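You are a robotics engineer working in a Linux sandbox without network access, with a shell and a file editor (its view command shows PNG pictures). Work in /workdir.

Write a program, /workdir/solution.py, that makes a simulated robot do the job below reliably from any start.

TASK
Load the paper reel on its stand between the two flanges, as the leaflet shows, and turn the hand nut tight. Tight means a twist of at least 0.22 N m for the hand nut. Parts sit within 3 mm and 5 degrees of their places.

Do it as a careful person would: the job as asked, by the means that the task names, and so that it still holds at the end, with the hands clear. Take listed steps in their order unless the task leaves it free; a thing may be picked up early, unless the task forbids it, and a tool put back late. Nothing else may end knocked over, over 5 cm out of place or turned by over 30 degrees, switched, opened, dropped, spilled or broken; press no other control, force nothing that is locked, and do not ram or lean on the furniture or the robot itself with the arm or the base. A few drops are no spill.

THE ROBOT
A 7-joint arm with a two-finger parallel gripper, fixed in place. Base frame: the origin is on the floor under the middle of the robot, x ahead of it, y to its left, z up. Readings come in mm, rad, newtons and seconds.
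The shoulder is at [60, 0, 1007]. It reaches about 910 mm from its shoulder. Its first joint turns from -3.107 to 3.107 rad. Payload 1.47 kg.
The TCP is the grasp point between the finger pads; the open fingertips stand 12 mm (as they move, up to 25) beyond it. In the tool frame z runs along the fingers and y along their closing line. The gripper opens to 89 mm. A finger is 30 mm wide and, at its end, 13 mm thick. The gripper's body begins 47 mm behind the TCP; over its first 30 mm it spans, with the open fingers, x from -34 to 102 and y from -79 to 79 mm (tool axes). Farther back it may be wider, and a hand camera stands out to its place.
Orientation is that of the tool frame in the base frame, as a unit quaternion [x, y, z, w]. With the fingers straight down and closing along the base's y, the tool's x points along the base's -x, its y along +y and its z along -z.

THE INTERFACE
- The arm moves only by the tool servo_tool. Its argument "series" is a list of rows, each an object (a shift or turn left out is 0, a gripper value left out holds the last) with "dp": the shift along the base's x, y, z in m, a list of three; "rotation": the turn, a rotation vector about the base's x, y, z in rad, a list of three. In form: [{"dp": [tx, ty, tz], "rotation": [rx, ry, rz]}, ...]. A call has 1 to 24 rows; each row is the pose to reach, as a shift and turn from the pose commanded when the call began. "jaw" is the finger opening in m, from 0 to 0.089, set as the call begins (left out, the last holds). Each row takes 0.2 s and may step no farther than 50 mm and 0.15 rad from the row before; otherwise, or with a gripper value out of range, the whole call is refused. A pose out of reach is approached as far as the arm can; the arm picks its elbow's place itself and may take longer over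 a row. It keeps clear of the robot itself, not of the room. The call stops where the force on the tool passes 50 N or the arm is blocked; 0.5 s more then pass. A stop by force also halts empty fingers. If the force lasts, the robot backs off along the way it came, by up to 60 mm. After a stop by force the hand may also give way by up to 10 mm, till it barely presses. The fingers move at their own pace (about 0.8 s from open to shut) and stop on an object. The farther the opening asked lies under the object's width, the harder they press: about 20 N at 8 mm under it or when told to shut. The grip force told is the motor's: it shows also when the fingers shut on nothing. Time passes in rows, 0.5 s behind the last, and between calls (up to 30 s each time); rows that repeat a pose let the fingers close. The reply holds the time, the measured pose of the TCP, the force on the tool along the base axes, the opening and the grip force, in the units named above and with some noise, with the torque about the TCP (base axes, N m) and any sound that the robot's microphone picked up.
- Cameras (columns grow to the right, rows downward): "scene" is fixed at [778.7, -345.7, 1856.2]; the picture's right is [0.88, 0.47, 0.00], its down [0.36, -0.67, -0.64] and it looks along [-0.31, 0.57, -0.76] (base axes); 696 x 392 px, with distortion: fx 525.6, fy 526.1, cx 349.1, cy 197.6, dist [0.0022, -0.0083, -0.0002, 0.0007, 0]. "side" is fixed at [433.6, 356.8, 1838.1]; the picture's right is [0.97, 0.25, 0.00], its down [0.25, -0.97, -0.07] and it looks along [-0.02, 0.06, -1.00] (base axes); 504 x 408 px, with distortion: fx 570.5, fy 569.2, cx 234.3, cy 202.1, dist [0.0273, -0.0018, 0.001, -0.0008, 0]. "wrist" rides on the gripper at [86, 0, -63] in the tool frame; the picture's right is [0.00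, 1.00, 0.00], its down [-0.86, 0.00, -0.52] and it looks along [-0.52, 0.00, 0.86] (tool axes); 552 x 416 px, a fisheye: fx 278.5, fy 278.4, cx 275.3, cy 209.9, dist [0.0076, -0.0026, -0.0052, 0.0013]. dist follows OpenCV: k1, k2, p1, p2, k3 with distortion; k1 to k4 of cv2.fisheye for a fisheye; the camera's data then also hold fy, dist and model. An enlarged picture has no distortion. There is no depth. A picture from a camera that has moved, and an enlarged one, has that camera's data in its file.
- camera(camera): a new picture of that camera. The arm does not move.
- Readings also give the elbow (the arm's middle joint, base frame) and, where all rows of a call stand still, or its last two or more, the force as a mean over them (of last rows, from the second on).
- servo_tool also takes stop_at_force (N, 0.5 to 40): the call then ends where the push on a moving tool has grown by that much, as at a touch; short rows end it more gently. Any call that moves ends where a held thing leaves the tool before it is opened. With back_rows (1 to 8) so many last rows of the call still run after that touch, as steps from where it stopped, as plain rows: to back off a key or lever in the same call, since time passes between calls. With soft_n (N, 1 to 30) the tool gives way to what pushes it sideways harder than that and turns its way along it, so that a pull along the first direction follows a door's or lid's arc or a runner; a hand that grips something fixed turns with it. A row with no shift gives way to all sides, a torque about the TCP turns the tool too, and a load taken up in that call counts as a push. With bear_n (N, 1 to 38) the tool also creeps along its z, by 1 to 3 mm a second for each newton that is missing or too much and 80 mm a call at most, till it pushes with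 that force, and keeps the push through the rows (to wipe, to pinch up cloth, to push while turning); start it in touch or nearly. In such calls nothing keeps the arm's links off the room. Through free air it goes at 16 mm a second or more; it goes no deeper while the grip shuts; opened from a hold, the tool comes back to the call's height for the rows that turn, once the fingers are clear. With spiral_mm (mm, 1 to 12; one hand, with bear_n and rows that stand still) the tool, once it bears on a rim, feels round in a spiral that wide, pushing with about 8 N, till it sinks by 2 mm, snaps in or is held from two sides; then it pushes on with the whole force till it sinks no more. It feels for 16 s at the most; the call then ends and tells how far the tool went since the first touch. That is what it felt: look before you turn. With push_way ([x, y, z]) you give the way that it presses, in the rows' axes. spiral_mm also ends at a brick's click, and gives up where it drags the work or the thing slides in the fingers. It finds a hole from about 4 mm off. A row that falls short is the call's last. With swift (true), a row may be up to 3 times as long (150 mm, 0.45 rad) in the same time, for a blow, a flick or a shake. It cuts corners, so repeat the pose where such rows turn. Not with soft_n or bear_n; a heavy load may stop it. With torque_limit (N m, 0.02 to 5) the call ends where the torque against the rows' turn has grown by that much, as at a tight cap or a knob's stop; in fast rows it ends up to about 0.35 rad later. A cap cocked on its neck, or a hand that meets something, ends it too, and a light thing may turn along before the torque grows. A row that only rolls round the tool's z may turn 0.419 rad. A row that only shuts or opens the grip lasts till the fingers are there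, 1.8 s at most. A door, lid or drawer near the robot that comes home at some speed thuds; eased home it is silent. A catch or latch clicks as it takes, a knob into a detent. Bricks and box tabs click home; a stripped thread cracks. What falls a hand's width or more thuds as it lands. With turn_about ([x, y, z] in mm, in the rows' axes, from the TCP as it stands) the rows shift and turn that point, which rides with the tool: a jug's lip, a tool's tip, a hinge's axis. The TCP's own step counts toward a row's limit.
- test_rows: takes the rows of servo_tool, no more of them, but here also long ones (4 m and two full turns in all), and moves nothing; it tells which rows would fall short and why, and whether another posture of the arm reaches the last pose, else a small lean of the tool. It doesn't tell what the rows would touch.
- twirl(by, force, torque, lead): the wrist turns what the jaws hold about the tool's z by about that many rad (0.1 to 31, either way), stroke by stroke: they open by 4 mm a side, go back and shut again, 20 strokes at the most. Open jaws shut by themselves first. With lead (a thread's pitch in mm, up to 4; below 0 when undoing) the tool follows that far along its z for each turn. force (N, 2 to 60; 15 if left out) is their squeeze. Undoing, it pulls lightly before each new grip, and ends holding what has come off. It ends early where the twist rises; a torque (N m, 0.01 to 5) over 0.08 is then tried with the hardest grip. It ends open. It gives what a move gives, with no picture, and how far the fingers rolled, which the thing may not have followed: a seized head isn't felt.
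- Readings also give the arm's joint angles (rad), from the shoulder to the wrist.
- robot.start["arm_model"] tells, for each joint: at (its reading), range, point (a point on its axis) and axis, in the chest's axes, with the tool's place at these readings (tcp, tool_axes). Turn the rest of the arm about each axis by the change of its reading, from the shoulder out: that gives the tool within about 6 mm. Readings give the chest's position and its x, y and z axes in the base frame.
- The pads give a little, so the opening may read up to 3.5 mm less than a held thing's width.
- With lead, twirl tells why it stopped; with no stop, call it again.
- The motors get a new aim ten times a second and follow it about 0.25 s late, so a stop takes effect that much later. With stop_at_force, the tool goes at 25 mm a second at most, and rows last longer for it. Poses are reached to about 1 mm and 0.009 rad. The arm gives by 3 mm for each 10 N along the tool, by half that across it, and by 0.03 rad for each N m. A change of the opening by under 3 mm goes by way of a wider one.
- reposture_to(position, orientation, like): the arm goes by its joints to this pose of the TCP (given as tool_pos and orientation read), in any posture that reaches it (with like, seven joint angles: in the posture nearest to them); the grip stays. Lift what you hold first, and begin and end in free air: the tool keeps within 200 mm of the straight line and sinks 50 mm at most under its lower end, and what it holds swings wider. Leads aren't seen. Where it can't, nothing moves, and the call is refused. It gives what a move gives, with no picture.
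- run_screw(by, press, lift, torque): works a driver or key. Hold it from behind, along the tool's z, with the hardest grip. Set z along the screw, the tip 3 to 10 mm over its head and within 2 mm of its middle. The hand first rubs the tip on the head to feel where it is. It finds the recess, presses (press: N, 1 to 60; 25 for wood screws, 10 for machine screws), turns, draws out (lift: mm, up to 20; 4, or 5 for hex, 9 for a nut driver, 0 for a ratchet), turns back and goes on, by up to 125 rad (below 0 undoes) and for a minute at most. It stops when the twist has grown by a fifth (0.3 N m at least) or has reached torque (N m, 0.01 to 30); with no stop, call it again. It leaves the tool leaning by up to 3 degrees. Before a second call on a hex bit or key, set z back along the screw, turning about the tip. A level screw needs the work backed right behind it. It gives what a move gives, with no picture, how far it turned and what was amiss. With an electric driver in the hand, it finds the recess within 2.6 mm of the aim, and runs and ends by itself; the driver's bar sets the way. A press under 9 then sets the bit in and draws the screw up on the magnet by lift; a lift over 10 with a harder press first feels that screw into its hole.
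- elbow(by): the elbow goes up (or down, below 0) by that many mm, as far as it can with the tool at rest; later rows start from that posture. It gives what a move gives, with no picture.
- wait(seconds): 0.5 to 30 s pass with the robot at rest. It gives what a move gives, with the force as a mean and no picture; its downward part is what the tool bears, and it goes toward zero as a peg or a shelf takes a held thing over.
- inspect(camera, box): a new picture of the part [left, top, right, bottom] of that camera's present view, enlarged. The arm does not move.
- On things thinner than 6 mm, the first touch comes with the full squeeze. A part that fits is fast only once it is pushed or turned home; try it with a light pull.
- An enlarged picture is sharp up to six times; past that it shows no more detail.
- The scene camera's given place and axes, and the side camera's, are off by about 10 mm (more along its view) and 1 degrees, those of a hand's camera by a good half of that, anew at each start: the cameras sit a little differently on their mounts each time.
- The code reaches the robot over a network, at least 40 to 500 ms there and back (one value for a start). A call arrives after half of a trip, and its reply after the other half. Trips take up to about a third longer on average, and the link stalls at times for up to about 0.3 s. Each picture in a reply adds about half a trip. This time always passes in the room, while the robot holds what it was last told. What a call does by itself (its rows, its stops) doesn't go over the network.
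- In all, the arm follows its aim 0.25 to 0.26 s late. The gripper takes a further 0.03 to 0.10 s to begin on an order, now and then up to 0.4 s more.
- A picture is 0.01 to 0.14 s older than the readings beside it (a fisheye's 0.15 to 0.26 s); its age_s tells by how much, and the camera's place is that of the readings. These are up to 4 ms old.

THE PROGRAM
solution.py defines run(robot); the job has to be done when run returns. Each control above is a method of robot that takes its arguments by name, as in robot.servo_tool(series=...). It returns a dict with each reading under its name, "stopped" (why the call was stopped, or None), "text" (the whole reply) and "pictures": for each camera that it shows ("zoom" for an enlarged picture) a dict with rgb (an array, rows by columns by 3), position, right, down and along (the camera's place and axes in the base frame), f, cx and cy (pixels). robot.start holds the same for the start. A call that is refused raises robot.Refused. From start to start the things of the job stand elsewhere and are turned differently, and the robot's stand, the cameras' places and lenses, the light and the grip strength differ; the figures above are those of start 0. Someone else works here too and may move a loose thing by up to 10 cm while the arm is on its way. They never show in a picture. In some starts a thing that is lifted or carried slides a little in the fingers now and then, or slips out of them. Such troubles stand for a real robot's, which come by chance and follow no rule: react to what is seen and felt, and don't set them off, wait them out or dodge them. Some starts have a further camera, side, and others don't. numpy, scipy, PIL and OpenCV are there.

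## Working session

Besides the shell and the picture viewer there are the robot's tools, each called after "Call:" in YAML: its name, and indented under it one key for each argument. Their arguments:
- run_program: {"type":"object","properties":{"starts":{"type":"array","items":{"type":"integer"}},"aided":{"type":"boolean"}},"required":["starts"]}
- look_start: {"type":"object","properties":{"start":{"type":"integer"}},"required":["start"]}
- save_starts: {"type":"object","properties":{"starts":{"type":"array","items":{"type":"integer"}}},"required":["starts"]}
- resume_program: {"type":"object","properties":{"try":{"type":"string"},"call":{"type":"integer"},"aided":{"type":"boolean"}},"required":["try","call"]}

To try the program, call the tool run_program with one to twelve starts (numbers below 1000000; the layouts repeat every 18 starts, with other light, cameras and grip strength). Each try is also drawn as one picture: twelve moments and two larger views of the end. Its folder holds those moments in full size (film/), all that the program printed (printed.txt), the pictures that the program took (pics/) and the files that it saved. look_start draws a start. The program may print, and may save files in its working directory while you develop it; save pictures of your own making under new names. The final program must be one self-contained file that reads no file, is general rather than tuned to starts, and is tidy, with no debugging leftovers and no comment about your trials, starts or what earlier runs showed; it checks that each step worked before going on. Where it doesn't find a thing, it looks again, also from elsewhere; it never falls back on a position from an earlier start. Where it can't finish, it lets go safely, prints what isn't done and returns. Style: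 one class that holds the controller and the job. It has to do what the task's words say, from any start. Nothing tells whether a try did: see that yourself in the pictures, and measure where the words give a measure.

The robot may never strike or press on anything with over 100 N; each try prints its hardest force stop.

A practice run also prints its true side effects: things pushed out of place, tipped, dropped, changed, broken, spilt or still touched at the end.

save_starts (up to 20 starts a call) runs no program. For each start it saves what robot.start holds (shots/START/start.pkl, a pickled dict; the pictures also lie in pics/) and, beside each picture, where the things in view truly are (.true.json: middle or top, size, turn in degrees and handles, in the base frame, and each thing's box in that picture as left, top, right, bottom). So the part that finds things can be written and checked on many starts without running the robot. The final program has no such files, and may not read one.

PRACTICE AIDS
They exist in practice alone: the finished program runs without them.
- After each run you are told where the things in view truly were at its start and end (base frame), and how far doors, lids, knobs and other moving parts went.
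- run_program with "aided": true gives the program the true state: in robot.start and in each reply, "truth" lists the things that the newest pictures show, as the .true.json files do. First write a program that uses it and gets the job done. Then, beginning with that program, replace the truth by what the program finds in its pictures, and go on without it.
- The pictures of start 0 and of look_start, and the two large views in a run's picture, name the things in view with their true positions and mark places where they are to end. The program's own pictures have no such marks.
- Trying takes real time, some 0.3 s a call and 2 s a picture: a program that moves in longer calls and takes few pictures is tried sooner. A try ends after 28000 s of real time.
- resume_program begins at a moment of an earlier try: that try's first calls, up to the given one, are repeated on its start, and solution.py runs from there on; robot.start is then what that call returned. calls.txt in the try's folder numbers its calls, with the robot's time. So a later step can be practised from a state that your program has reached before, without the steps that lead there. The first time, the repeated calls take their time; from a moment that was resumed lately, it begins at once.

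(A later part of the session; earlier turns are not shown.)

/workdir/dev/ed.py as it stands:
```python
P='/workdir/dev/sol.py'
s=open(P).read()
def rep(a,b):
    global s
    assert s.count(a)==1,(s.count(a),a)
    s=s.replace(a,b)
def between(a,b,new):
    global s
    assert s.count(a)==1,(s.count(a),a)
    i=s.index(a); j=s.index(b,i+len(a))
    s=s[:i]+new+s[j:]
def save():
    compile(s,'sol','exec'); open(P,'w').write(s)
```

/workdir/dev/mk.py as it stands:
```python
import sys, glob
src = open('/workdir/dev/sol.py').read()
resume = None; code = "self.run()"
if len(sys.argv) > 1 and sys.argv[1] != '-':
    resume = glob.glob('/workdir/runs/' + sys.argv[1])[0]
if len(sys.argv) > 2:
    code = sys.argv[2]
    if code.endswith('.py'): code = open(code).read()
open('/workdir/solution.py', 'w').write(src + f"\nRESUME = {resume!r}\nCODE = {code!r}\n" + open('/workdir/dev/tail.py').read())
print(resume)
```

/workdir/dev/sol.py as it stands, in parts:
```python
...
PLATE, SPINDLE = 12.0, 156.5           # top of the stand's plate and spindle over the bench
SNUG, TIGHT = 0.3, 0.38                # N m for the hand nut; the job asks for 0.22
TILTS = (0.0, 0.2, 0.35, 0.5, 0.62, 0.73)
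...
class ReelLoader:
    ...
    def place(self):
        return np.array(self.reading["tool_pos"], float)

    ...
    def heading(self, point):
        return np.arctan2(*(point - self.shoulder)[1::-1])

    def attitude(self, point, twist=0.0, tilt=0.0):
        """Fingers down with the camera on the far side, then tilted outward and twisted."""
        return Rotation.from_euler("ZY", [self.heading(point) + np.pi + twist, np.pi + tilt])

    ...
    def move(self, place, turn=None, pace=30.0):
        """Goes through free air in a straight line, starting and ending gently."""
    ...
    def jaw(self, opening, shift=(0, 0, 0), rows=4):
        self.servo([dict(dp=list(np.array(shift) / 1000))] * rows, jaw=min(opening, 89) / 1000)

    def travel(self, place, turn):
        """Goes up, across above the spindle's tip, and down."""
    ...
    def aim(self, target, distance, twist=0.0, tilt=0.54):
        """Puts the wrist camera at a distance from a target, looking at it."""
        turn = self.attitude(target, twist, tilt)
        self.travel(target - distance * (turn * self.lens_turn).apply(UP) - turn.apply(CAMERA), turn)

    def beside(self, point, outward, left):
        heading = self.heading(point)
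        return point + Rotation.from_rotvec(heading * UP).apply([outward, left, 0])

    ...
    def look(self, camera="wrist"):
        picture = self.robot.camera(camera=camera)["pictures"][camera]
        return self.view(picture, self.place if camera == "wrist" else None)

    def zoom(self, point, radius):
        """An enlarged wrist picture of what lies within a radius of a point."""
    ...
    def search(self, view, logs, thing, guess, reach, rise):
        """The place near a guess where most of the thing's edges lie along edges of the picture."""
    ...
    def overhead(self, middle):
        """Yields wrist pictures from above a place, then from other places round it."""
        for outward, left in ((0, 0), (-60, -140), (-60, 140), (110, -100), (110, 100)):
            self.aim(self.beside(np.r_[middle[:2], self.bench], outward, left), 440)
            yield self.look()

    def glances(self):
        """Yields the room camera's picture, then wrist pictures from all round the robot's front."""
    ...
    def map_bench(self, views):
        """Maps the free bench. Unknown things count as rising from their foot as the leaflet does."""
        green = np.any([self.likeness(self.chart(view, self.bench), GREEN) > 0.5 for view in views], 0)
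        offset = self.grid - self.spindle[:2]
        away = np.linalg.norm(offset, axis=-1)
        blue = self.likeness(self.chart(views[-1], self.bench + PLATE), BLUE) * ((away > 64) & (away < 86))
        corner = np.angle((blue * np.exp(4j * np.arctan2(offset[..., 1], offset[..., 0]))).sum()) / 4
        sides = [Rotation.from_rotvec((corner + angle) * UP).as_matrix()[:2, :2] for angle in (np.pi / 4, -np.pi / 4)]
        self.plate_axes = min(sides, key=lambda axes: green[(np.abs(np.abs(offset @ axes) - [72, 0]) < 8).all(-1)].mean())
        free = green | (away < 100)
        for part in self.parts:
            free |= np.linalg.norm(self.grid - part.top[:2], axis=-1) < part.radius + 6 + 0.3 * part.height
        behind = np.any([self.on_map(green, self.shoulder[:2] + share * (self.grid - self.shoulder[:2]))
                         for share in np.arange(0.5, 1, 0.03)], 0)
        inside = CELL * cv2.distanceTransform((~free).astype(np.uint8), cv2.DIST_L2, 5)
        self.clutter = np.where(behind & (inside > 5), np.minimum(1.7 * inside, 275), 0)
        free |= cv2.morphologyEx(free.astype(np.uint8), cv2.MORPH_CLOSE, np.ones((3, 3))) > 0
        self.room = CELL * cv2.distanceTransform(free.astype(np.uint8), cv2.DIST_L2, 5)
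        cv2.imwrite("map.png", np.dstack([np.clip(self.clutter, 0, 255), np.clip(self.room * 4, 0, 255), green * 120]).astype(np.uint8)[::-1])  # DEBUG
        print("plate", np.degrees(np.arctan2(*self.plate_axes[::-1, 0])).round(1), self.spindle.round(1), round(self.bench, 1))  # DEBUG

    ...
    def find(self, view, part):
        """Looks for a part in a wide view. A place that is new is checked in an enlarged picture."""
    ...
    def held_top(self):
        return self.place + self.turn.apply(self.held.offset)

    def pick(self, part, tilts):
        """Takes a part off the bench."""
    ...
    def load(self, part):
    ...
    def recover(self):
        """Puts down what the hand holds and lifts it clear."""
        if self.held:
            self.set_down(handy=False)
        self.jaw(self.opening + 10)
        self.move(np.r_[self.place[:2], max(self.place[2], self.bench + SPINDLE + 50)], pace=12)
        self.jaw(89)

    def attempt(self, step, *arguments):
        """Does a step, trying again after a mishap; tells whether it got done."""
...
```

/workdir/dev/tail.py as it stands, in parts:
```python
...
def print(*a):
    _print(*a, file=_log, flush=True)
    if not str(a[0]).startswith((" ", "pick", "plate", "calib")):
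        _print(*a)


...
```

View /tmp/s.png

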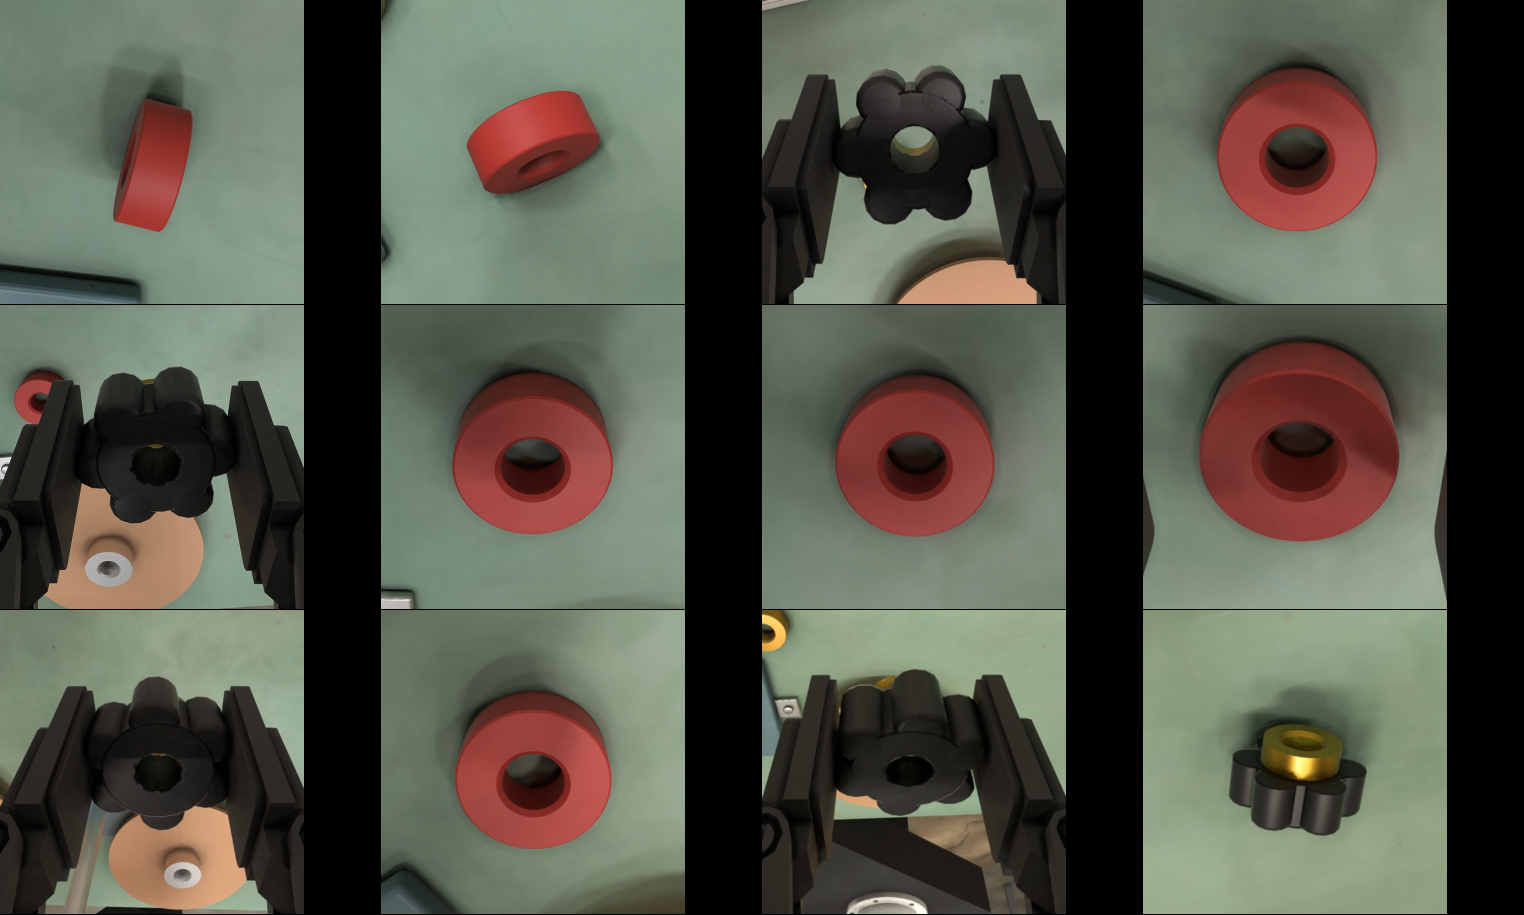

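```bash
cd /workdir; python3 - <<'E'
import glob,re,numpy as np
for r in sorted(glob.glob('runs/02[12]_*')):
    L=open(r+'/trace.txt').read().splitlines()
    tags=[(int(m[0]),m[1]) for m in re.findall(r'\[(\d+)\] (.*?) t=',open(r+'/log.txt').read())]
    out=[]
    for l in L:
        q=np.array(eval(re.search(r'q=(\[[^\]]*\])',l)[1])); n=int(l.split()[0])
        if q[5]<0.1 or abs(q[2])>1.7:
            tag=[t for k,t in tags if k<n][-1:] 
            out.append((n,tag[0] if tag else 'explore',q.round(1).tolist()))
    seen=set(); o=[]
    for n,t,q in out:
        if t not in seen: o.append(f'{n} {t} {q}'); seen.add(t)
    if o: print(r[5:],len(out),'|'.join(o[:3]), len(o))
E
```

```text
021_start203 23 161 pick_upper flange [-0.8, -0.4, 1.7, 2.6, -0.0, 0.2, 0.8]|171 thread_upper flange [-0.7, -0.3, 1.8, 2.1, 0.0, 0.6, 0.7]|178 is_seated_upper flange [-0.9, -0.4, 2.0, 2.2, 0.1, 0.4, 0.6] 8
021_start205 25 110 pick_lower flange [-0.4, -0.2, 1.8, 2.2, -0.8, 0.5, 1.6]|309 pick_hand nut [0.2, 0.9, 0.4, 1.7, 0.2, 0.1, -0.7] 2
021_start206 42 48 pick_bush [2.5, -0.8, -2.0, 1.9, -0.4, 0.4, -0.5]|58 thread_bush [2.5, -0.8, -2.0, 1.9, -0.4, 0.4, -0.5]|66 is_seated_bush [2.7, -0.7, -2.0, 2.5, -0.4, -0.1, -0.6] 7
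021_start208 5 96 pick_lower flange [1.2, 0.6, 0.5, 1.9, 1.7, 0.1, -2.1] 1
021_start209 8 85 thread_bush [2.8, -0.8, -1.8, 2.6, 0.9, -0.3, -1.8]|88 is_seated_bush [2.7, -0.6, -1.7, 2.6, 0.9, -0.1, -1.8]|132 thread_lower flange [-0.6, -0.7, 1.7, 2.5, -1.3, -0.2, 2.2] 4
021_start210 128 102 pick_bush [-0.9, 1.0, 0.8, 1.8, -0.1, 0.1, -0.9]|110 thread_bush [-2.1, 0.5, 1.9, 2.6, 0.1, 0.2, -0.9]|117 is_seated_bush [-1.5, 0.6, 1.3, 2.6, 0.1, -0.1, -1.1] 24
021_start211 4 207 pick_hand nut [1.2, 0.8, -0.5, 1.8, 0.2, 0.1, 0.5] 1
021_start212 84 52 pick_bush [2.3, -0.7, -1.8, 2.7, 0.4, 0.2, -1.9]|90 pick_lower flange [-0.6, -0.6, 1.8, 2.5, -0.2, -0.1, 1.1]|200 thread_lower flange [-1.1, -0.7, 2.1, 2.4, -0.2, -0.1, 1.1] 4
021_start213 16 158 pick_upper flange [2.5, -0.4, -1.8, 2.6, 0.1, 0.0, -1.0]|184 pick_brake collar [2.5, -0.4, -2.0, 2.1, 0.0, 0.4, -0.8]|195 thread_brake collar [2.5, -0.4, -2.0, 2.1, 0.0, 0.4, -0.8] 3
022_start216 3 251 pick_hand nut [0.2, 0.8, 0.4, 1.7, 0.2, 0.1, -0.8] 1
022_start223 62 90 pick_lower flange [-0.3, -0.4, 1.8, 2.5, -1.4, 0.1, 2.1]|119 thread_lower flange [-0.7, 0.3, 2.3, 2.4, -1.3, 0.7, 1.6]|128 is_seated_lower flange [-0.9, -0.4, 2.0, 2.4, -1.2, 0.1, 2.0] 16
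022_start227 13 106 pick_lower flange [0.9, 0.5, 0.7, 2.1, 2.1, 0.1, -2.6] 1
022_start230 10 54 pick_bush [2.3, -0.7, -1.8, 2.7, 0.3, 0.2, -1.8]|67 thread_bush [2.9, -0.7, -2.1, 2.4, 0.4, -0.1, -1.4]|70 is_seated_bush [2.8, -0.6, -2.0, 2.4, 0.5, -0.1, -1.4] 3
022_start232 56 71 pick_bush [1.4, 0.7, -1.0, 2.2, 0.2, 0.0, 0.8]|86 thread_bush [2.0, 0.7, -1.0, 2.4, 0.2, -0.1, 0.8]|89 is_seated_bush [2.1, 0.7, -1.1, 2.4, 0.2, -0.1, 0.8] 19
022_start233 9 90 pick_bush [-0.6, -0.7, 1.7, 2.8, -0.4, 0.2, 1.9]|103 thread_bush [-0.8, -0.7, 2.0, 2.4, -0.5, 0.1, 1.6]|106 is_seated_bush [-0.8, -0.6, 2.0, 2.4, -0.6, 0.1, 1.6] 3
```

```bash
cd /workdir; cp dev/sol.py dev/sol_v1.py; cat > /tmp/e.py <<'E'
import sys; sys.path.insert(0,'/workdir/dev')
from ed import *
rep('''            self.aim(self.beside(np.r_[middle[:2], self.bench], outward, left), 440)
            yield self.look()
''','''            self.aim(self.beside(np.r_[middle[:2], self.bench], outward, left), 440)
            self.untwist()
            yield self.look()
''')
rep('''    def beside(self, point, outward, left):''','''    def untwist(self):
        """Brings elbow and wrist back to their plain posture if they have swung far from it."""
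        joints = self.reading["joint angles"]
        if max(abs(joints[2]), abs(joints[4])) > 1 or joints[5] < 0.2:
            plain = [joints[0] + joints[2], -0.4, 0, 2.2, 0, 0.8, 0]
            print("   untwist", joints)  # DEBUG
            self.reading = self.robot.reposture_to(position=self.reading["tool_pos"],
                                                   orientation=self.reading["orientation"], like=plain)
            print("   untwisted", self.reading["joint angles"], self.reading["stopped"])  # DEBUG

    def beside(self, point, outward, left):''')
rep('''plain = [joints[0] + joints[2], -0.4, 0, 2.2, 0, 0.8, 0]''','''plain = [self.heading(self.place), -0.4, 0, 2.2, 0, 0.8, 0]''')
rep('''        self.clutter = np.where(behind & (inside > 5), np.minimum(1.7 * inside, 275), 0)
''','''        self.clutter = np.where(behind & (inside > 5), np.minimum(1.7 * inside, 275), 0)
        self.clutter[behind & (away > ZONE)] = 600
''')
rep('''SNUG, TIGHT =''','''ZONE = 450.0                           # over the bench the arm keeps this near to the spindle
SNUG, TIGHT =''')
save()
E
python3 /tmp/e.py; python3 - <<'E'
import pickle
for s in range(18):
    d=pickle.load(open(f'/workdir/shots/{s}/start.pkl','rb')); print(s,d['chest axes'][0],d['chest position'],d['joint angles'][:3], end=' | ')
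E
cat > /tmp/x.py <<'E'
self.attempt(self.explore)
data = []
def truth(part, self=self):
    T = self.robot.camera(camera="wrist")["truth"]
    T = [t for t in T if part.name.split()[-1] in t["name"]]
    return min(T, key=lambda t: np.linalg.norm(np.array(t["centre"][:2]) - part.top[:2])) if T else None
def pack(v):
    v = _copy.copy(v); v.rgb = cv2.imencode(".png", v.rgb)[1]; return v
rng = np.random.default_rng(int(self.spindle[0] * 100))
bad = set()
out = []
for part in (self.nut, self.collar, self.nut, self.bush, self.nut, [self.upper, self.reel, self.lower][int(rng.integers(3))]):
    if part.name in bad: continue
    try:
        self.find(next(self.overhead(self.spindle)), part)
        self.pick(part, (0.0, 0.2, 0.35, 0.5, 0.73) if part is not self.lower else part.tilts)
        self.travel(self.place + [0, 0, 100], self.turn)
        share = rng.uniform(0.2, 0.9) if part.radius < 50 else rng.uniform(0.2, 0.5)
        goal = np.r_[(1 - share) * self.place[:2] + share * self.spindle[:2], self.place[2]]
        self.move(goal, self.attitude(goal, 0, rng.uniform(0.3, 0.8)) if part.radius < 50 else None)
        part.top = self.held_top()
        self.held = None
        self.jaw(89, rows=8)
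    except RuntimeError as e:
        print("E", str(e)[:40])
        try: self.recover()
        except RuntimeError as e2: print("E2", e2)
    try:
        far, t = [], None
        for v in self.overhead(self.spindle):
            t = t or truth(part)
            far.append((pack(v), t and pack(self.zoom(np.array(t["centre"]) + rng.normal(0, 3, 3), part.radius + 25))))
        out.append((part.name, t and (t["centre"][2], t["tilt"])))
        if t is None: bad.add(part.name); continue
        c = np.array(t["centre"])
        if 5 < t["tilt"] < (175 if part is not self.nut else 999) or abs(c[2] - self.bench - part.height / 2) > 3: bad.add(part.name)
        data.append(dict(name=part.name, truth=t, far=far))
    except RuntimeError as e:
        print("E3", e); bad.add(part.name)
print("D", out)
_pickle.dump(data, open("drops.pkl", "wb"))
E
python3 dev/mk.py - /tmp/x.py
```

```text
0 [1.0, 0.0, 0.0] [0.1, -0.1, 1007.0] [1.279, -0.431, 0.012] | 1 [1.0, 0.0004, 0.0] [0.1, 0.2, 1006.9] [1.489, -0.337, 0.007] | 2 [1.0, 0.0004, 0.0] [-0.1, 0.0, 1006.9] [1.161, -0.257, 0.037] | 3 [1.0, 0.0004, 0.0] [-0.0, 0.0, 1007.0] [0.894, -0.115, 0.017] | 4 [1.0, 0.0004, 0.0] [-0.1, -0.0, 1007.0] [0.899, 0.065, 0.01] | 5 [1.0, 0.0004, 0.0] [-0.1, -0.0, 1007.1] [1.063, -0.667, -0.307] | 6 [1.0, 0.0, 0.0] [-0.1, -0.2, 1007.2] [1.578, 0.016, 0.005] | 7 [1.0, 0.0004, 0.0] [-0.1, -0.0, 1007.1] [1.635, 0.136, 0.005] | 8 [1.0, 0.0004, 0.0] [0.0, -0.1, 1006.8] [1.011, -0.346, -0.312] | 9 [1.0, 0.0004, 0.0] [-0.0, -0.1, 1007.1] [1.058, 0.005, 0.005] | 10 [1.0, 0.0004, 0.0] [-0.2, -0.1, 1007.0] [1.415, -0.176, 0.007] | 11 [1.0, 0.0004, 0.0] [0.0, -0.1, 1006.9] [0.489, 0.014, 0.066] | 12 [1.0, -0.0002, 0.0] [-0.1, 0.0, 1007.0] [-0.613, -0.218, -0.044] | 13 [1.0, 0.0004, 0.0] [-0.1, 0.3, 1007.0] [1.426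, -0.204, 0.005] | 14 [1.0, 0.0004, 0.0] [0.1, 0.0, 1007.0] [1.056, 0.01, 0.007] | 15 [1.0, 0.0, 0.0] [-0.0, -0.1, 1006.9] [1.204, -0.693, -0.592] | 16 [1.0, 0.0004, 0.0] [-0.1, -0.1, 1007.1] [1.264, -0.668, -0.653] | 17 [1.0, 0.0004, 0.0] [-0.0, 0.2, 1007.0] [1.358, -0.239, 0.003] | None
```

Call:
run_program:
  starts: [0,1,2,3,5,6,7,8,10,13,15,17]
  aided: true

```text
start 0: the program ran to its end; ended at 411 s after 257 calls; force stops 0; side effects: reel bush was dropped, not set down; reel flange b was dropped, not set down; picture: runs/026_start0/film.png
truly, at the start (base frame, mm): bronze bush middle [243.0, 387.0, 747.0], turned -139.0 degrees; hardboard flange middle [195.0, 532.0, 761.0], turned -41.0 degrees; paper reel middle [387.0, 609.0, 770.0], turned 121.0 degrees; hardboard flange middle [533.0, 251.0, 761.0], turned -55.0 degrees; brake collar middle [544.0, 526.0, 748.0], turned 60.0 degrees; hand nut middle [644.0, 397.0, 752.0], turned 133.0 degrees
truly, at the end (base frame, mm): bronze bush middle [326.0, 487.0, 747.0], turned -160.0 degrees; hardboard flange middle [195.0, 532.0, 761.0], turned -41.0 degrees; paper reel middle [387.0, 609.0, 770.0], turned 122.0 degrees; hardboard flange middle [502.0, 302.0, 761.0], turned -52.0 degrees; brake collar middle [549.0, 498.0, 748.0], turned -171.0 degrees; hand nut middle [437.0, 472.0, 764.0], turned 52.0 degrees; leaflet middle [698.0, 636.0, 873.0], turned -42.0 degrees
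E the hand nut is no longer where it was s
D [('hand nut', (752.0, 0)), ('brake collar', (748.0, 180)), ('hand nut', (752.0, 0)), ('bush', (747.0, 0)), ('hand nut', (764.0, 0)), ('upper flange', (761.0, 180))]

start 1: the program ran to its end; ended at 271 s after 231 calls; force stops 0; side effects: reel bush was dropped, not set down; reel flange b was dropped, not set down; picture: runs/026_start1/film.png
truly, at the start (base frame, mm): bronze bush middle [643.0, 368.0, 747.0], turned 53.0 degrees; hardboard flange middle [224.0, 514.0, 761.0], turned -42.0 degrees; paper reel middle [436.0, 579.0, 770.0], turned 47.0 degrees; hardboard flange middle [563.0, 237.0, 761.0], turned -60.0 degrees; brake collar middle [532.0, 476.0, 748.0], turned 36.0 degrees; hand nut middle [721.0, 395.0, 752.0], turned -55.0 degrees
truly, at the end (base frame, mm): bronze bush middle [516.0, 406.0, 747.0], turned -134.0 degrees; hardboard flange middle [224.0, 514.0, 761.0], turned -42.0 degrees; paper reel middle [436.0, 579.0, 770.0], turned 47.0 degrees; hardboard flange middle [497.0, 325.0, 761.0], turned -58.0 degrees; brake collar middle [513.0, 504.0, 748.0], turned 126.0 degrees; hand nut middle [592.0, 586.0, 752.0], turned -34.0 degrees; leaflet middle [704.0, 647.0, 873.0], turned -46.0 degrees
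D [('hand nut', (752.0, 0)), ('brake collar', (748.0, 0)), ('hand nut', (752.0, 180)), ('bush', (747.0, 180)), ('upper flange', (761.0, 180))]

start 2: the program ran to its end; ended at 270 s after 195 calls; force stops 0; side effects: none; picture: runs/026_start2/film.png
truly, at the start (base frame, mm): bronze bush middle [398.0, 439.0, 747.0], turned 24.0 degrees; hardboard flange middle [122.0, 491.0, 761.0], turned -84.0 degrees; paper reel middle [289.0, 644.0, 770.0], turned -45.0 degrees; hardboard flange middle [358.0, 268.0, 761.0], turned -33.0 degrees; brake collar middle [359.0, 520.0, 748.0], turned 16.0 degrees; hand nut middle [533.0, 419.0, 752.0], turned 33.0 degrees
truly, at the end (base frame, mm): bronze bush middle [398.0, 440.0, 747.0], turned 29.0 degrees; hardboard flange middle [122.0, 491.0, 761.0], turned -84.0 degrees; paper reel middle [289.0, 644.0, 770.0], turned -45.0 degrees; hardboard flange middle [332.0, 319.0, 761.0], turned -27.0 degrees; brake collar middle [320.0, 488.0, 755.0], turned -72.0 degrees; hand nut middle [452.0, 514.0, 752.0], turned -123.0 degrees; leaflet middle [572.0, 626.0, 873.0], turned -45.0 degrees
E the bush slipped out of the fingers
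D [('hand nut', (752.0, 180)), ('brake collar', (755.0, 159)), ('bush', (747.0, 0)), ('upper flange', (761.0, 180))]

start 3: the program ran to its end; ended at 254 s after 211 calls; force stops 0; side effects: reel flange a was dropped, not set down; reel bush was dropped, not set down; reel nut was dropped, not set down; picture: runs/026_start3/film.png
truly, at the start (base frame, mm): bronze bush middle [724.0, 281.0, 747.0], turned -81.0 degrees; hardboard flange middle [192.0, 439.0, 761.0], turned -44.0 degrees; paper reel middle [330.0, 643.0, 770.0], turned -26.0 degrees; hardboard flange middle [489.0, 193.0, 761.0], turned -80.0 degrees; brake collar middle [497.0, 489.0, 748.0], turned 48.0 degrees; hand nut middle [657.0, 392.0, 752.0], turned -35.0 degrees
truly, at the end (base frame, mm): bronze bush middle [578.0, 342.0, 747.0], turned -89.0 degrees; hardboard flange middle [247.0, 364.0, 761.0], turned -40.0 degrees; paper reel middle [330.0, 643.0, 770.0], turned -26.0 degrees; hardboard flange middle [489.0, 193.0, 761.0], turned -80.0 degrees; brake collar middle [490.0, 560.0, 748.0], turned 54.0 degrees; hand nut middle [664.0, 455.0, 760.0], turned -50.0 degrees; leaflet middle [631.0, 638.0, 873.0], turned -43.0 degrees
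E the brake collar is no longer where it w
D [('hand nut', (760.0, 90)), ('brake collar', (748.0, 0)), ('bush', (747.0, 0)), ('lower flange', (761.0, 0))]

start 5: the program ran to its end; ended at 218 s after 175 calls; force stops 0; side effects: reel nut was dropped, not set down; reel flange b was dropped, not set down; picture: runs/026_start5/film.png
truly, at the start (base frame, mm): bronze bush middle [385.0, 582.0, 747.0], turned -113.0 degrees; hardboard flange middle [125.0, 580.0, 761.0], turned -43.0 degrees; paper reel middle [302.0, 710.0, 770.0], turned -65.0 degrees; hardboard flange middle [401.0, 325.0, 761.0], turned -50.0 degrees; brake collar middle [481.0, 456.0, 748.0], turned -84.0 degrees; hand nut middle [611.0, 448.0, 752.0], turned -44.0 degrees
truly, at the end (base frame, mm): bronze bush middle [404.0, 612.0, 747.0], turned -144.0 degrees; hardboard flange middle [125.0, 580.0, 761.0], turned -43.0 degrees; paper reel middle [302.0, 710.0, 770.0], turned -65.0 degrees; hardboard flange middle [409.0, 357.0, 761.0], turned -70.0 degrees; brake collar middle [452.0, 503.0, 748.0], turned -68.0 degrees; hand nut middle [498.0, 660.0, 752.0], turned 54.0 degrees; leaflet middle [649.0, 685.0, 873.0], turned -43.0 degrees
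E3 the arm did not get there (out of reach)
D [('hand nut', (752.0, 180)), ('bush', (747.0, 0)), ('upper flange', (761.0, 180))]

start 6: the program ran to its end; ended at 259 s after 212 calls; force stops 0; side effects: none; picture: runs/026_start6/film.png
truly, at the start (base frame, mm): bronze bush middle [608.0, 434.0, 747.0], turned -47.0 degrees; hardboard flange middle [57.0, 595.0, 761.0], turned -46.0 degrees; paper reel middle [227.0, 736.0, 770.0], turned -72.0 degrees; hardboard flange middle [366.0, 394.0, 761.0], turned -60.0 degrees; brake collar middle [324.0, 647.0, 748.0], turned 73.0 degrees; hand nut middle [474.0, 492.0, 752.0], turned 156.0 degrees
truly, at the end (base frame, mm): bronze bush middle [380.0, 437.0, 784.0], turned -41.0 degrees; hardboard flange middle [122.0, 565.0, 761.0], turned -46.0 degrees; paper reel middle [227.0, 736.0, 770.0], turned -72.0 degrees; hardboard flange middle [365.0, 391.0, 761.0], turned -57.0 degrees; brake collar middle [444.0, 607.0, 760.0], turned -123.0 degrees; hand nut middle [213.0, 632.0, 752.0], turned -147.0 degrees
D [('hand nut', (752.0, 180)), ('brake collar', (760.0, 90)), ('bush', (784.0, 90)), ('lower flange', (761.0, 0))]

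start 7: the program ran to its end; ended at 268 s after 216 calls; force stops 0; side effects: reel nut was dropped, not set down; picture: runs/026_start7/film.png
truly, at the start (base frame, mm): bronze bush middle [208.0, 412.0, 747.0], turned -56.0 degrees; hardboard flange middle [95.0, 566.0, 761.0], turned -48.0 degrees; paper reel middle [339.0, 611.0, 770.0], turned 145.0 degrees; hardboard flange middle [452.0, 340.0, 761.0], turned -81.0 degrees; brake collar middle [477.0, 557.0, 748.0], turned -176.0 degrees; hand nut middle [642.0, 406.0, 752.0], turned 130.0 degrees
truly, at the end (base frame, mm): bronze bush middle [172.0, 477.0, 747.0], turned -56.0 degrees; hardboard flange middle [95.0, 566.0, 761.0], turned -48.0 degrees; paper reel middle [339.0, 611.0, 770.0], turned 145.0 degrees; hardboard flange middle [411.0, 372.0, 761.0], turned -72.0 degrees; brake collar middle [407.0, 539.0, 748.0], turned -151.0 degrees; hand nut middle [505.0, 458.0, 752.0], turned -37.0 degrees; leaflet middle [605.0, 696.0, 873.0], turned -43.0 degrees
E the bush is no longer where it was seen
D [('hand nut', (752.0, 0)), ('brake collar', (748.0, 0)), ('hand nut', (752.0, 180)), ('bush', (747.0, 0)), ('upper flange', (761.0, 180))]

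start 8: the program ran to its end; ended at 258 s after 220 calls; force stops 0; side effects: reel nut was dropped, not set down; reel paper was dropped, not set down; reel bush was dropped, not set down; picture: runs/026_start8/film.png
truly, at the start (base frame, mm): bronze bush middle [683.0, 255.0, 747.0], turned -96.0 degrees; hardboard flange middle [194.0, 509.0, 761.0], turned 72.0 degrees; paper reel middle [330.0, 664.0, 770.0], turned -39.0 degrees; hardboard flange middle [360.0, 304.0, 761.0], turned -36.0 degrees; brake collar middle [478.0, 385.0, 748.0], turned 66.0 degrees; hand nut middle [530.0, 522.0, 752.0], turned 112.0 degrees
truly, at the end (base frame, mm): bronze bush middle [589.0, 306.0, 747.0], turned 40.0 degrees; hardboard flange middle [194.0, 509.0, 761.0], turned 72.0 degrees; paper reel middle [335.0, 607.0, 770.0], turned -38.0 degrees; hardboard flange middle [360.0, 304.0, 761.0], turned -36.0 degrees; brake collar middle [513.0, 454.0, 760.0], turned 125.0 degrees; hand nut middle [399.0, 723.0, 752.0], turned -96.0 degrees; leaflet middle [645.0, 639.0, 873.0], turned -48.0 degrees
E the hand nut is no longer where it was s
D [('hand nut', (752.0, 0)), ('brake collar', (760.0, 90)), ('hand nut', (752.0, 180)), ('bush', (747.0, 180)), ('reel', (770.0, 0))]

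start 10: the program ran to its end; ended at 302 s after 206 calls; force stops 0; side effects: none; picture: runs/026_start10/film.png
truly, at the start (base frame, mm): bronze bush middle [454.0, 520.0, 747.0], turned 69.0 degrees; hardboard flange middle [91.0, 611.0, 761.0], turned 104.0 degrees; paper reel middle [241.0, 757.0, 770.0], turned -43.0 degrees; hardboard flange middle [350.0, 354.0, 761.0], turned -74.0 degrees; brake collar middle [387.0, 569.0, 748.0], turned -154.0 degrees; hand nut middle [583.0, 315.0, 752.0], turned 159.0 degrees
truly, at the end (base frame, mm): bronze bush middle [418.0, 695.0, 747.0], turned -49.0 degrees; hardboard flange middle [189.0, 552.0, 761.0], turned 105.0 degrees; paper reel middle [241.0, 757.0, 770.0], turned -43.0 degrees; hardboard flange middle [349.0, 351.0, 761.0], turned -74.0 degrees; brake collar middle [357.0, 643.0, 748.0], turned -135.0 degrees; hand nut middle [393.0, 604.0, 752.0], turned -106.0 degrees; leaflet middle [514.0, 770.0, 873.0], turned -49.0 degrees
D [('hand nut', (755.0, 17)), ('brake collar', (748.0, 180)), ('bush', (747.0, 0)), ('lower flange', (761.0, 0))]

start 13: the program ran to its end; ended at 208 s after 181 calls; force stops 0; side effects: reel nut was dropped, not set down; reel bush was dropped, not set down; picture: runs/026_start13/film.png
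truly, at the start (base frame, mm): bronze bush middle [655.0, 337.0, 747.0], turned -137.0 degrees; hardboard flange middle [178.0, 582.0, 761.0], turned 138.0 degrees; paper reel middle [326.0, 718.0, 770.0], turned 21.0 degrees; hardboard flange middle [377.0, 428.0, 761.0], turned -28.0 degrees; brake collar middle [438.0, 579.0, 748.0], turned 155.0 degrees; hand nut middle [598.0, 443.0, 752.0], turned 113.0 degrees
truly, at the end (base frame, mm): 
E the upper flange is no longer where it w
D [('hand nut', None), ('brake collar', (754.0, 20)), ('bush', (747.0, 180)), ('upper flange', None)]

start 15: the program ran to its end; ended at 244 s after 180 calls; force stops 0; side effects: none; picture: runs/026_start15/film.png
truly, at the start (base frame, mm): bronze bush middle [635.0, 424.0, 747.0], turned 36.0 degrees; hardboard flange middle [169.0, 430.0, 761.0], turned 48.0 degrees; paper reel middle [243.0, 660.0, 770.0], turned 106.0 degrees; hardboard flange middle [391.0, 308.0, 761.0], turned -44.0 degrees; brake collar middle [594.0, 287.0, 748.0], turned -1.0 degrees; hand nut middle [520.0, 361.0, 752.0], turned 115.0 degrees; new element middle [573.0, -28.0, 756.0], turned -45.0 degrees
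truly, at the end (base frame, mm): bronze bush middle [503.0, 410.0, 747.0], turned 67.0 degrees; hardboard flange middle [167.0, 516.0, 761.0], turned 47.0 degrees; paper reel middle [243.0, 660.0, 770.0], turned 106.0 degrees; hardboard flange middle [391.0, 307.0, 761.0], turned -44.0 degrees; brake collar middle [353.0, 537.0, 760.0], turned 99.0 degrees; hand nut middle [401.0, 495.0, 760.0], turned 0.0 degrees; leaflet middle [491.0, 700.0, 873.0], turned -44.0 degrees
E the lower flange is no longer where it w
D [('hand nut', (760.0, 90)), ('brake collar', (760.0, 90)), ('bush', (747.0, 0)), ('lower flange', (761.0, 0))]

start 17: the program ran to its end; ended at 231 s after 189 calls; force stops 0; side effects: reel paper was dropped, not set down; reel bush was dropped, not set down; picture: runs/026_start17/film.png
truly, at the start (base frame, mm): bronze bush middle [295.0, 329.0, 747.0], turned 84.0 degrees; hardboard flange middle [160.0, 506.0, 761.0], turned 125.0 degrees; paper reel middle [249.0, 683.0, 770.0], turned 56.0 degrees; hardboard flange middle [480.0, 288.0, 761.0], turned -30.0 degrees; brake collar middle [345.0, 573.0, 748.0], turned 151.0 degrees; hand nut middle [570.0, 425.0, 752.0], turned -33.0 degrees
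truly, at the end (base frame, mm): bronze bush middle [268.0, 344.0, 747.0], turned 119.0 degrees; hardboard flange middle [160.0, 506.0, 761.0], turned 125.0 degrees; paper reel middle [273.0, 597.0, 770.0], turned 51.0 degrees; hardboard flange middle [480.0, 288.0, 761.0], turned -30.0 degrees; brake collar middle [168.0, 606.0, 757.0], turned 33.0 degrees; hand nut middle [376.0, 504.0, 760.0], turned -128.0 degrees
D [('hand nut', (760.0, 90)), ('brake collar', (757.0, 147)), ('bush', (747.0, 0)), ('reel', (770.0, 0))]
```

```bash
cd /workdir; grep -h "untwist" runs/026_*/log.txt | head -60 | cut -c1-150 | paste - - | head -30; echo; tail -12 runs/026_start13/trace.txt | cut -c1-200; echo; grep -n "E3" -B3 runs/026_start5/log.txt; awk '$1>85 && $1<130' runs/026_start5/trace.txt | cut -c1-180
```

```text
   untwist [1.637, 0.262, -1.03, 1.738, 0.356, 0.749, -0.232]	   untwisted [0.71, 0.143, 0.0, 1.751, 0.0, 0.714, -0.005] None
   untwist [1.761, 0.309, -1.185, 1.747, 0.459, 0.768, -0.295]	   untwisted [0.799, 0.136, -0.094, 1.761, 0.033, 0.71, -0.021] None
   untwist [2.161, 0.129, -1.307, 1.873, 0.201, 0.709, -0.134]	   untwisted [1.19, 0.038, -0.29, 1.873, 0.019, 0.702, -0.014] None

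158 servo_tool t=183.0 p=[296.8, 491.1, 1081.2] F=[-0.1, 0.3, 0.2] w=54.0 g=0.1 q=[1.593, -0.176, -0.447, 2.096, -0.124, 0.667, 0.086]   jaw=0.054
159 servo_tool t=185.2 p=[377.3, 427.3, 949.3] F=[0.4, 0.5, -0.7] w=54.0 g=0.1 q=[1.438, 0.255, -0.557, 1.819, 0.143, 1.108, -0.501]   
160 servo_tool t=186.7 p=[376.1, 426.5, 841.0] F=[0.1, 0.1, 0.1] w=54.0 g=0.1 q=[1.429, 0.407, -0.536, 1.958, 0.265, 0.843, -0.581]   
162 servo_tool t=189.0 p=[376.4, 427.4, 810.6] F=[1.0, -0.7, -1.3] w=54.0 g=0.1 q=[1.401, 0.464, -0.501, 1.972, 0.302, 0.777, -0.604]   stop_at_force=5
164 servo_tool t=191.0 p=[376.6, 427.1, 810.3] F=[-0.1, 0.6, -0.8] w=64.2 g=0.1 q=[1.401, 0.464, -0.501, 1.974, 0.302, 0.777, -0.606]   jaw=0.064
165 servo_tool t=194.1 p=[377.0, 427.7, 946.2] F=[-0.2, -0.3, 0.0] w=64.2 g=0.0 q=[1.456, 0.26, -0.576, 1.824, 0.15, 1.1, -0.504]   
166 servo_tool t=195.7 p=[377.0, 427.7, 946.1] F=[1.0, -0.1, 0.5] w=88.6 g=0.2 q=[1.456, 0.26, -0.576, 1.824, 0.15, 1.1, -0.504]   jaw=0.089
167 servo_tool t=197.9 p=[295.9, 489.7, 1080.8] F=[0.5, -0.6, -0.1] w=88.6 g=0.1 q=[1.555, -0.18, -0.408, 2.103, -0.12, 0.665, 0.089]   
170 servo_tool t=199.9 p=[388.1, 381.5, 1085.4] F=[-0.4, -0.1, -0.1] w=88.6 g=0.1 q=[1.45, -0.351, -0.527, 2.21, -0.293, 0.716, 0.213]   
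173 servo_tool t=202.7 p=[153.2, 492.9, 1077.2] F=[0.1, -0.2, 0.2] w=88.6 g=0.0 q=[1.703, -0.323, -0.29, 2.253, -0.168, 0.654, 0.119]   
176 servo_tool t=205.7 p=[429.3, 549.8, 1083.0] F=[-0.8, 0.3, 0.5] w=88.6 g=0.0 q=[1.491, 0.279, -0.588, 1.616, 0.232, 0.759, -0.136]   
179 servo_tool t=208.1 p=[260.5, 629.5, 1082.4] F=[-0.4, 0.1, 0.6] w=88.6 g=0.0 q=[1.632, 0.251, -0.419, 1.63, 0.152, 0.744, -0.094]   

28-   lifted 41.8 [-0.3, -0.2, 0.1]
29-   measure brake collar [-0.24 -0.17 -0.22] [ 0. -0.] 0.93
30-      heard thud call 102
31:E3 the arm did not get there (out of reach)
86 servo_tool t=105.9 p=[330.0, 455.6, 1081.6] F=[0.4, -0.5, 0.0] w=55.5 g=0.0 q=[0.744, -0.218, 0.272, 2.145, 0.106, 0.67, -0.073]   jaw=0.056
87 servo_tool t=108.1 p=[482.1, 457.0, 948.2] F=[0.1, 0.0, -0.8] w=55.5 g=0.0 q=[0.742, 0.546, 0.115, 1.349, -0.065, 1.248, 0.033]   
88 servo_tool t=109.7 p=[481.2, 455.3, 838.9] F=[0.0, -0.6, -0.1] w=55.5 g=0.0 q=[0.737, 0.639, 0.113, 1.524, -0.082, 0.984, 0.044]   
90 servo_tool t=112.9 p=[481.2, 455.9, 785.2] F=[0.0, -0.1, 0.7] w=55.5 g=0.1 q=[0.74, 0.723, 0.108, 1.548, -0.094, 0.876, 0.052]   stop_at_force=5
92 servo_tool t=114.2 p=[481.3, 456.0, 785.7] F=[-0.8, -0.8, -0.7] w=55.5 g=0.0 q=[0.742, 0.723, 0.106, 1.548, -0.093, 0.874, 0.059]   
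93 servo_tool t=116.0 p=[480.7, 455.3, 764.7] F=[0.1, -0.2, -1.1] w=55.5 g=0.0 q=[0.742, 0.756, 0.103, 1.555, -0.098, 0.834, 0.063]   stop_at_force=5
94 servo_tool t=118.3 p=[480.8, 455.4, 764.9] F=[0.4, 1.3, 0.1] w=41.8 g=27.9 q=[0.742, 0.756, 0.103, 1.555, -0.098, 0.834, 0.063]   jaw=0.0
95 servo_tool t=119.9 p=[480.6, 456.2, 770.8] F=[-0.3, -0.2, 0.1] w=41.8 g=28.0 q=[0.744, 0.745, 0.105, 1.553, -0.098, 0.846, 0.063]   
96 servo_tool t=121.5 p=[481.4, 456.5, 796.0] F=[-0.1, 0.8, 0.1] w=41.8 g=27.9 q=[0.74, 0.705, 0.11, 1.545, -0.093, 0.897, 0.061]   
97 servo_tool t=123.9 p=[481.1, 456.0, 945.0] F=[0.8, -0.8, -0.7] w=41.8 g=27.7 q=[0.73, 0.543, 0.133, 1.367, -0.073, 1.237, 0.045]   
99 servo_tool t=125.4 p=[481.5, 456.5, 944.5] F=[0.1, -0.4, 0.0] w=41.8 g=28.1 q=[0.73, 0.546, 0.131, 1.365, -0.073, 1.236, 0.047]   
100 servo_tool t=126.8 p=[480.5, 456.3, 894.3] F=[-0.3, -0.6, 0.2] w=41.8 g=28.0 q=[0.726, 0.572, 0.133, 1.468, -0.08, 1.1, 0.052]   
101 servo_tool t=128.4 p=[390.2, 479.3, 895.4] F=[3.3, -1.6, -0.3] w=41.8 g=27.4 q=[0.773, 0.264, 0.202, 2.044, -0.106, 0.522, 0.072]   
102 servo_tool t=131.2 p=[394.9, 475.2, 895.5] F=[8.4, -5.9, -0.4] w=86.5 g=0.0 q=[0.763, 0.258, 0.201, 2.053, -0.094, 0.51, 0.058] thud  jaw=0.089
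103 servo_tool t=132.4 p=[387.6, 480.9, 947.8] F=[-0.8, 0.5, -0.5] w=89.0 g=0.1 q=[0.757, 0.185, 0.225, 1.986, -0.065, 0.651, 0.045]   
104 servo_tool t=134.3 p=[329.3, 456.9, 1082.4] F=[-0.3, -0.4, 0.5] w=89.0 g=0.0 q=[0.763, -0.215, 0.258, 2.14, 0.087, 0.675, -0.065]   
106 servo_tool t=135.9 p=[329.5, 457.0, 1082.3] F=[0.9, 0.2, 0.6] w=51.7 g=0.0 q=[0.763, -0.215, 0.258, 2.138, 0.087, 0.675, -0.065]   jaw=0.052
107 servo_tool t=138.1 p=[385.2, 581.3, 948.8] F=[0.0, -0.2, -0.4] w=51.7 g=0.1 q=[0.942, 0.759, 0.215, 1.012, -0.148, 1.379, 0.265]   
108 servo_tool t=139.7 p=[385.7, 580.6, 839.2] F=[-0.4, 0.6, 0.3] w=51.7 g=0.0 q=[0.927, 0.82, 0.206, 1.227, -0.166, 1.107, 0.281]   
110 servo_tool t=143.1 p=[384.4, 582.3, 782.7] F=[0.5, -0.9, 0.2] w=51.7 g=0.1 q=[0.932, 0.899, 0.195, 1.257, -0.18, 0.998, 0.291]   stop_at_force=5
112 servo_tool t=144.5 p=[383.9, 581.1, 783.2] F=[0.5, -0.5, -0.1] w=51.7 g=0.1 q=[0.934, 0.901, 0.195, 1.25, -0.178, 1.014, 0.29]   
113 servo_tool t=146.1 p=[383.7, 581.3, 765.8] F=[-0.6, -0.3, -0.6] w=51.7 g=0.0 q=[0.935, 0.929, 0.192, 1.255, -0.183, 0.981, 0.293]   stop_at_force=5
114 servo_tool t=148.3 p=[383.9, 581.3, 766.2] F=[0.8, 0.1, 0.6] w=38.0 g=27.7 q=[0.935, 0.927, 0.192, 1.255, -0.183, 0.981, 0.293]   jaw=0.0
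115 servo_tool t=149.9 p=[384.0, 581.1, 772.0] F=[-0.2, 0.6, -1.4] w=38.0 g=27.1 q=[0.934, 0.918, 0.194, 1.255, -0.182, 0.991, 0.291]   
116 servo_tool t=151.6 p=[383.8, 582.0, 797.1] F=[0.1, 0.1, -1.8] w=38.0 g=27.8 q=[0.932, 0.881, 0.199, 1.241, -0.176, 1.04, 0.29]   
117 servo_tool t=154.0 p=[383.8, 581.9, 945.0] F=[0.6, -0.4, -0.8] w=38.0 g=28.2 q=[0.944, 0.77, 0.216, 1.005, -0.15, 1.386, 0.269]   
119 servo_tool t=155.5 p=[383.9, 581.8, 945.0] F=[-0.3, 1.1, -0.9] w=38.0 g=27.7 q=[0.944, 0.77, 0.216, 1.005, -0.15, 1.384, 0.269]   
120 servo_tool t=156.9 p=[384.1, 582.0, 896.4] F=[-0.6, -0.4, -1.6] w=38.0 g=27.9 q=[0.934, 0.78, 0.215, 1.126, -0.157, 1.253, 0.276]   
121 servo_tool t=158.7 p=[371.7, 551.5, 896.5] F=[-0.6, 0.3, -1.3] w=38.0 g=27.7 q=[0.819, 0.403, 0.258, 1.873, -0.204, 0.511, 0.145]   
122 servo_tool t=161.5 p=[372.1, 551.6, 897.0] F=[0.2, 0.6, 0.2] w=88.7 g=0.0 q=[0.817, 0.403, 0.258, 1.871, -0.204, 0.513, 0.143] thud  jaw=0.089
123 servo_tool t=162.7 p=[372.6, 550.6, 948.7] F=[0.2, -0.8, 0.0] w=88.7 g=0.0 q=[0.796, 0.33, 0.286, 1.817, -0.162, 0.637, 0.11]   
124 servo_tool t=164.7 p=[328.0, 457.6, 1082.1] F=[-0.7, 0.3, -0.2] w=88.7 g=0.1 q=[0.719, -0.22, 0.298, 2.145, 0.113, 0.667, -0.079]   
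128 servo_tool t=167.1 p=[412.0, 339.3, 1081.4] F=[-0.5, -0.3, 0.3] w=88.7 g=0.0 q=[0.588, -0.354, 0.159, 2.272, 0.106, 0.682, -0.086]   
```

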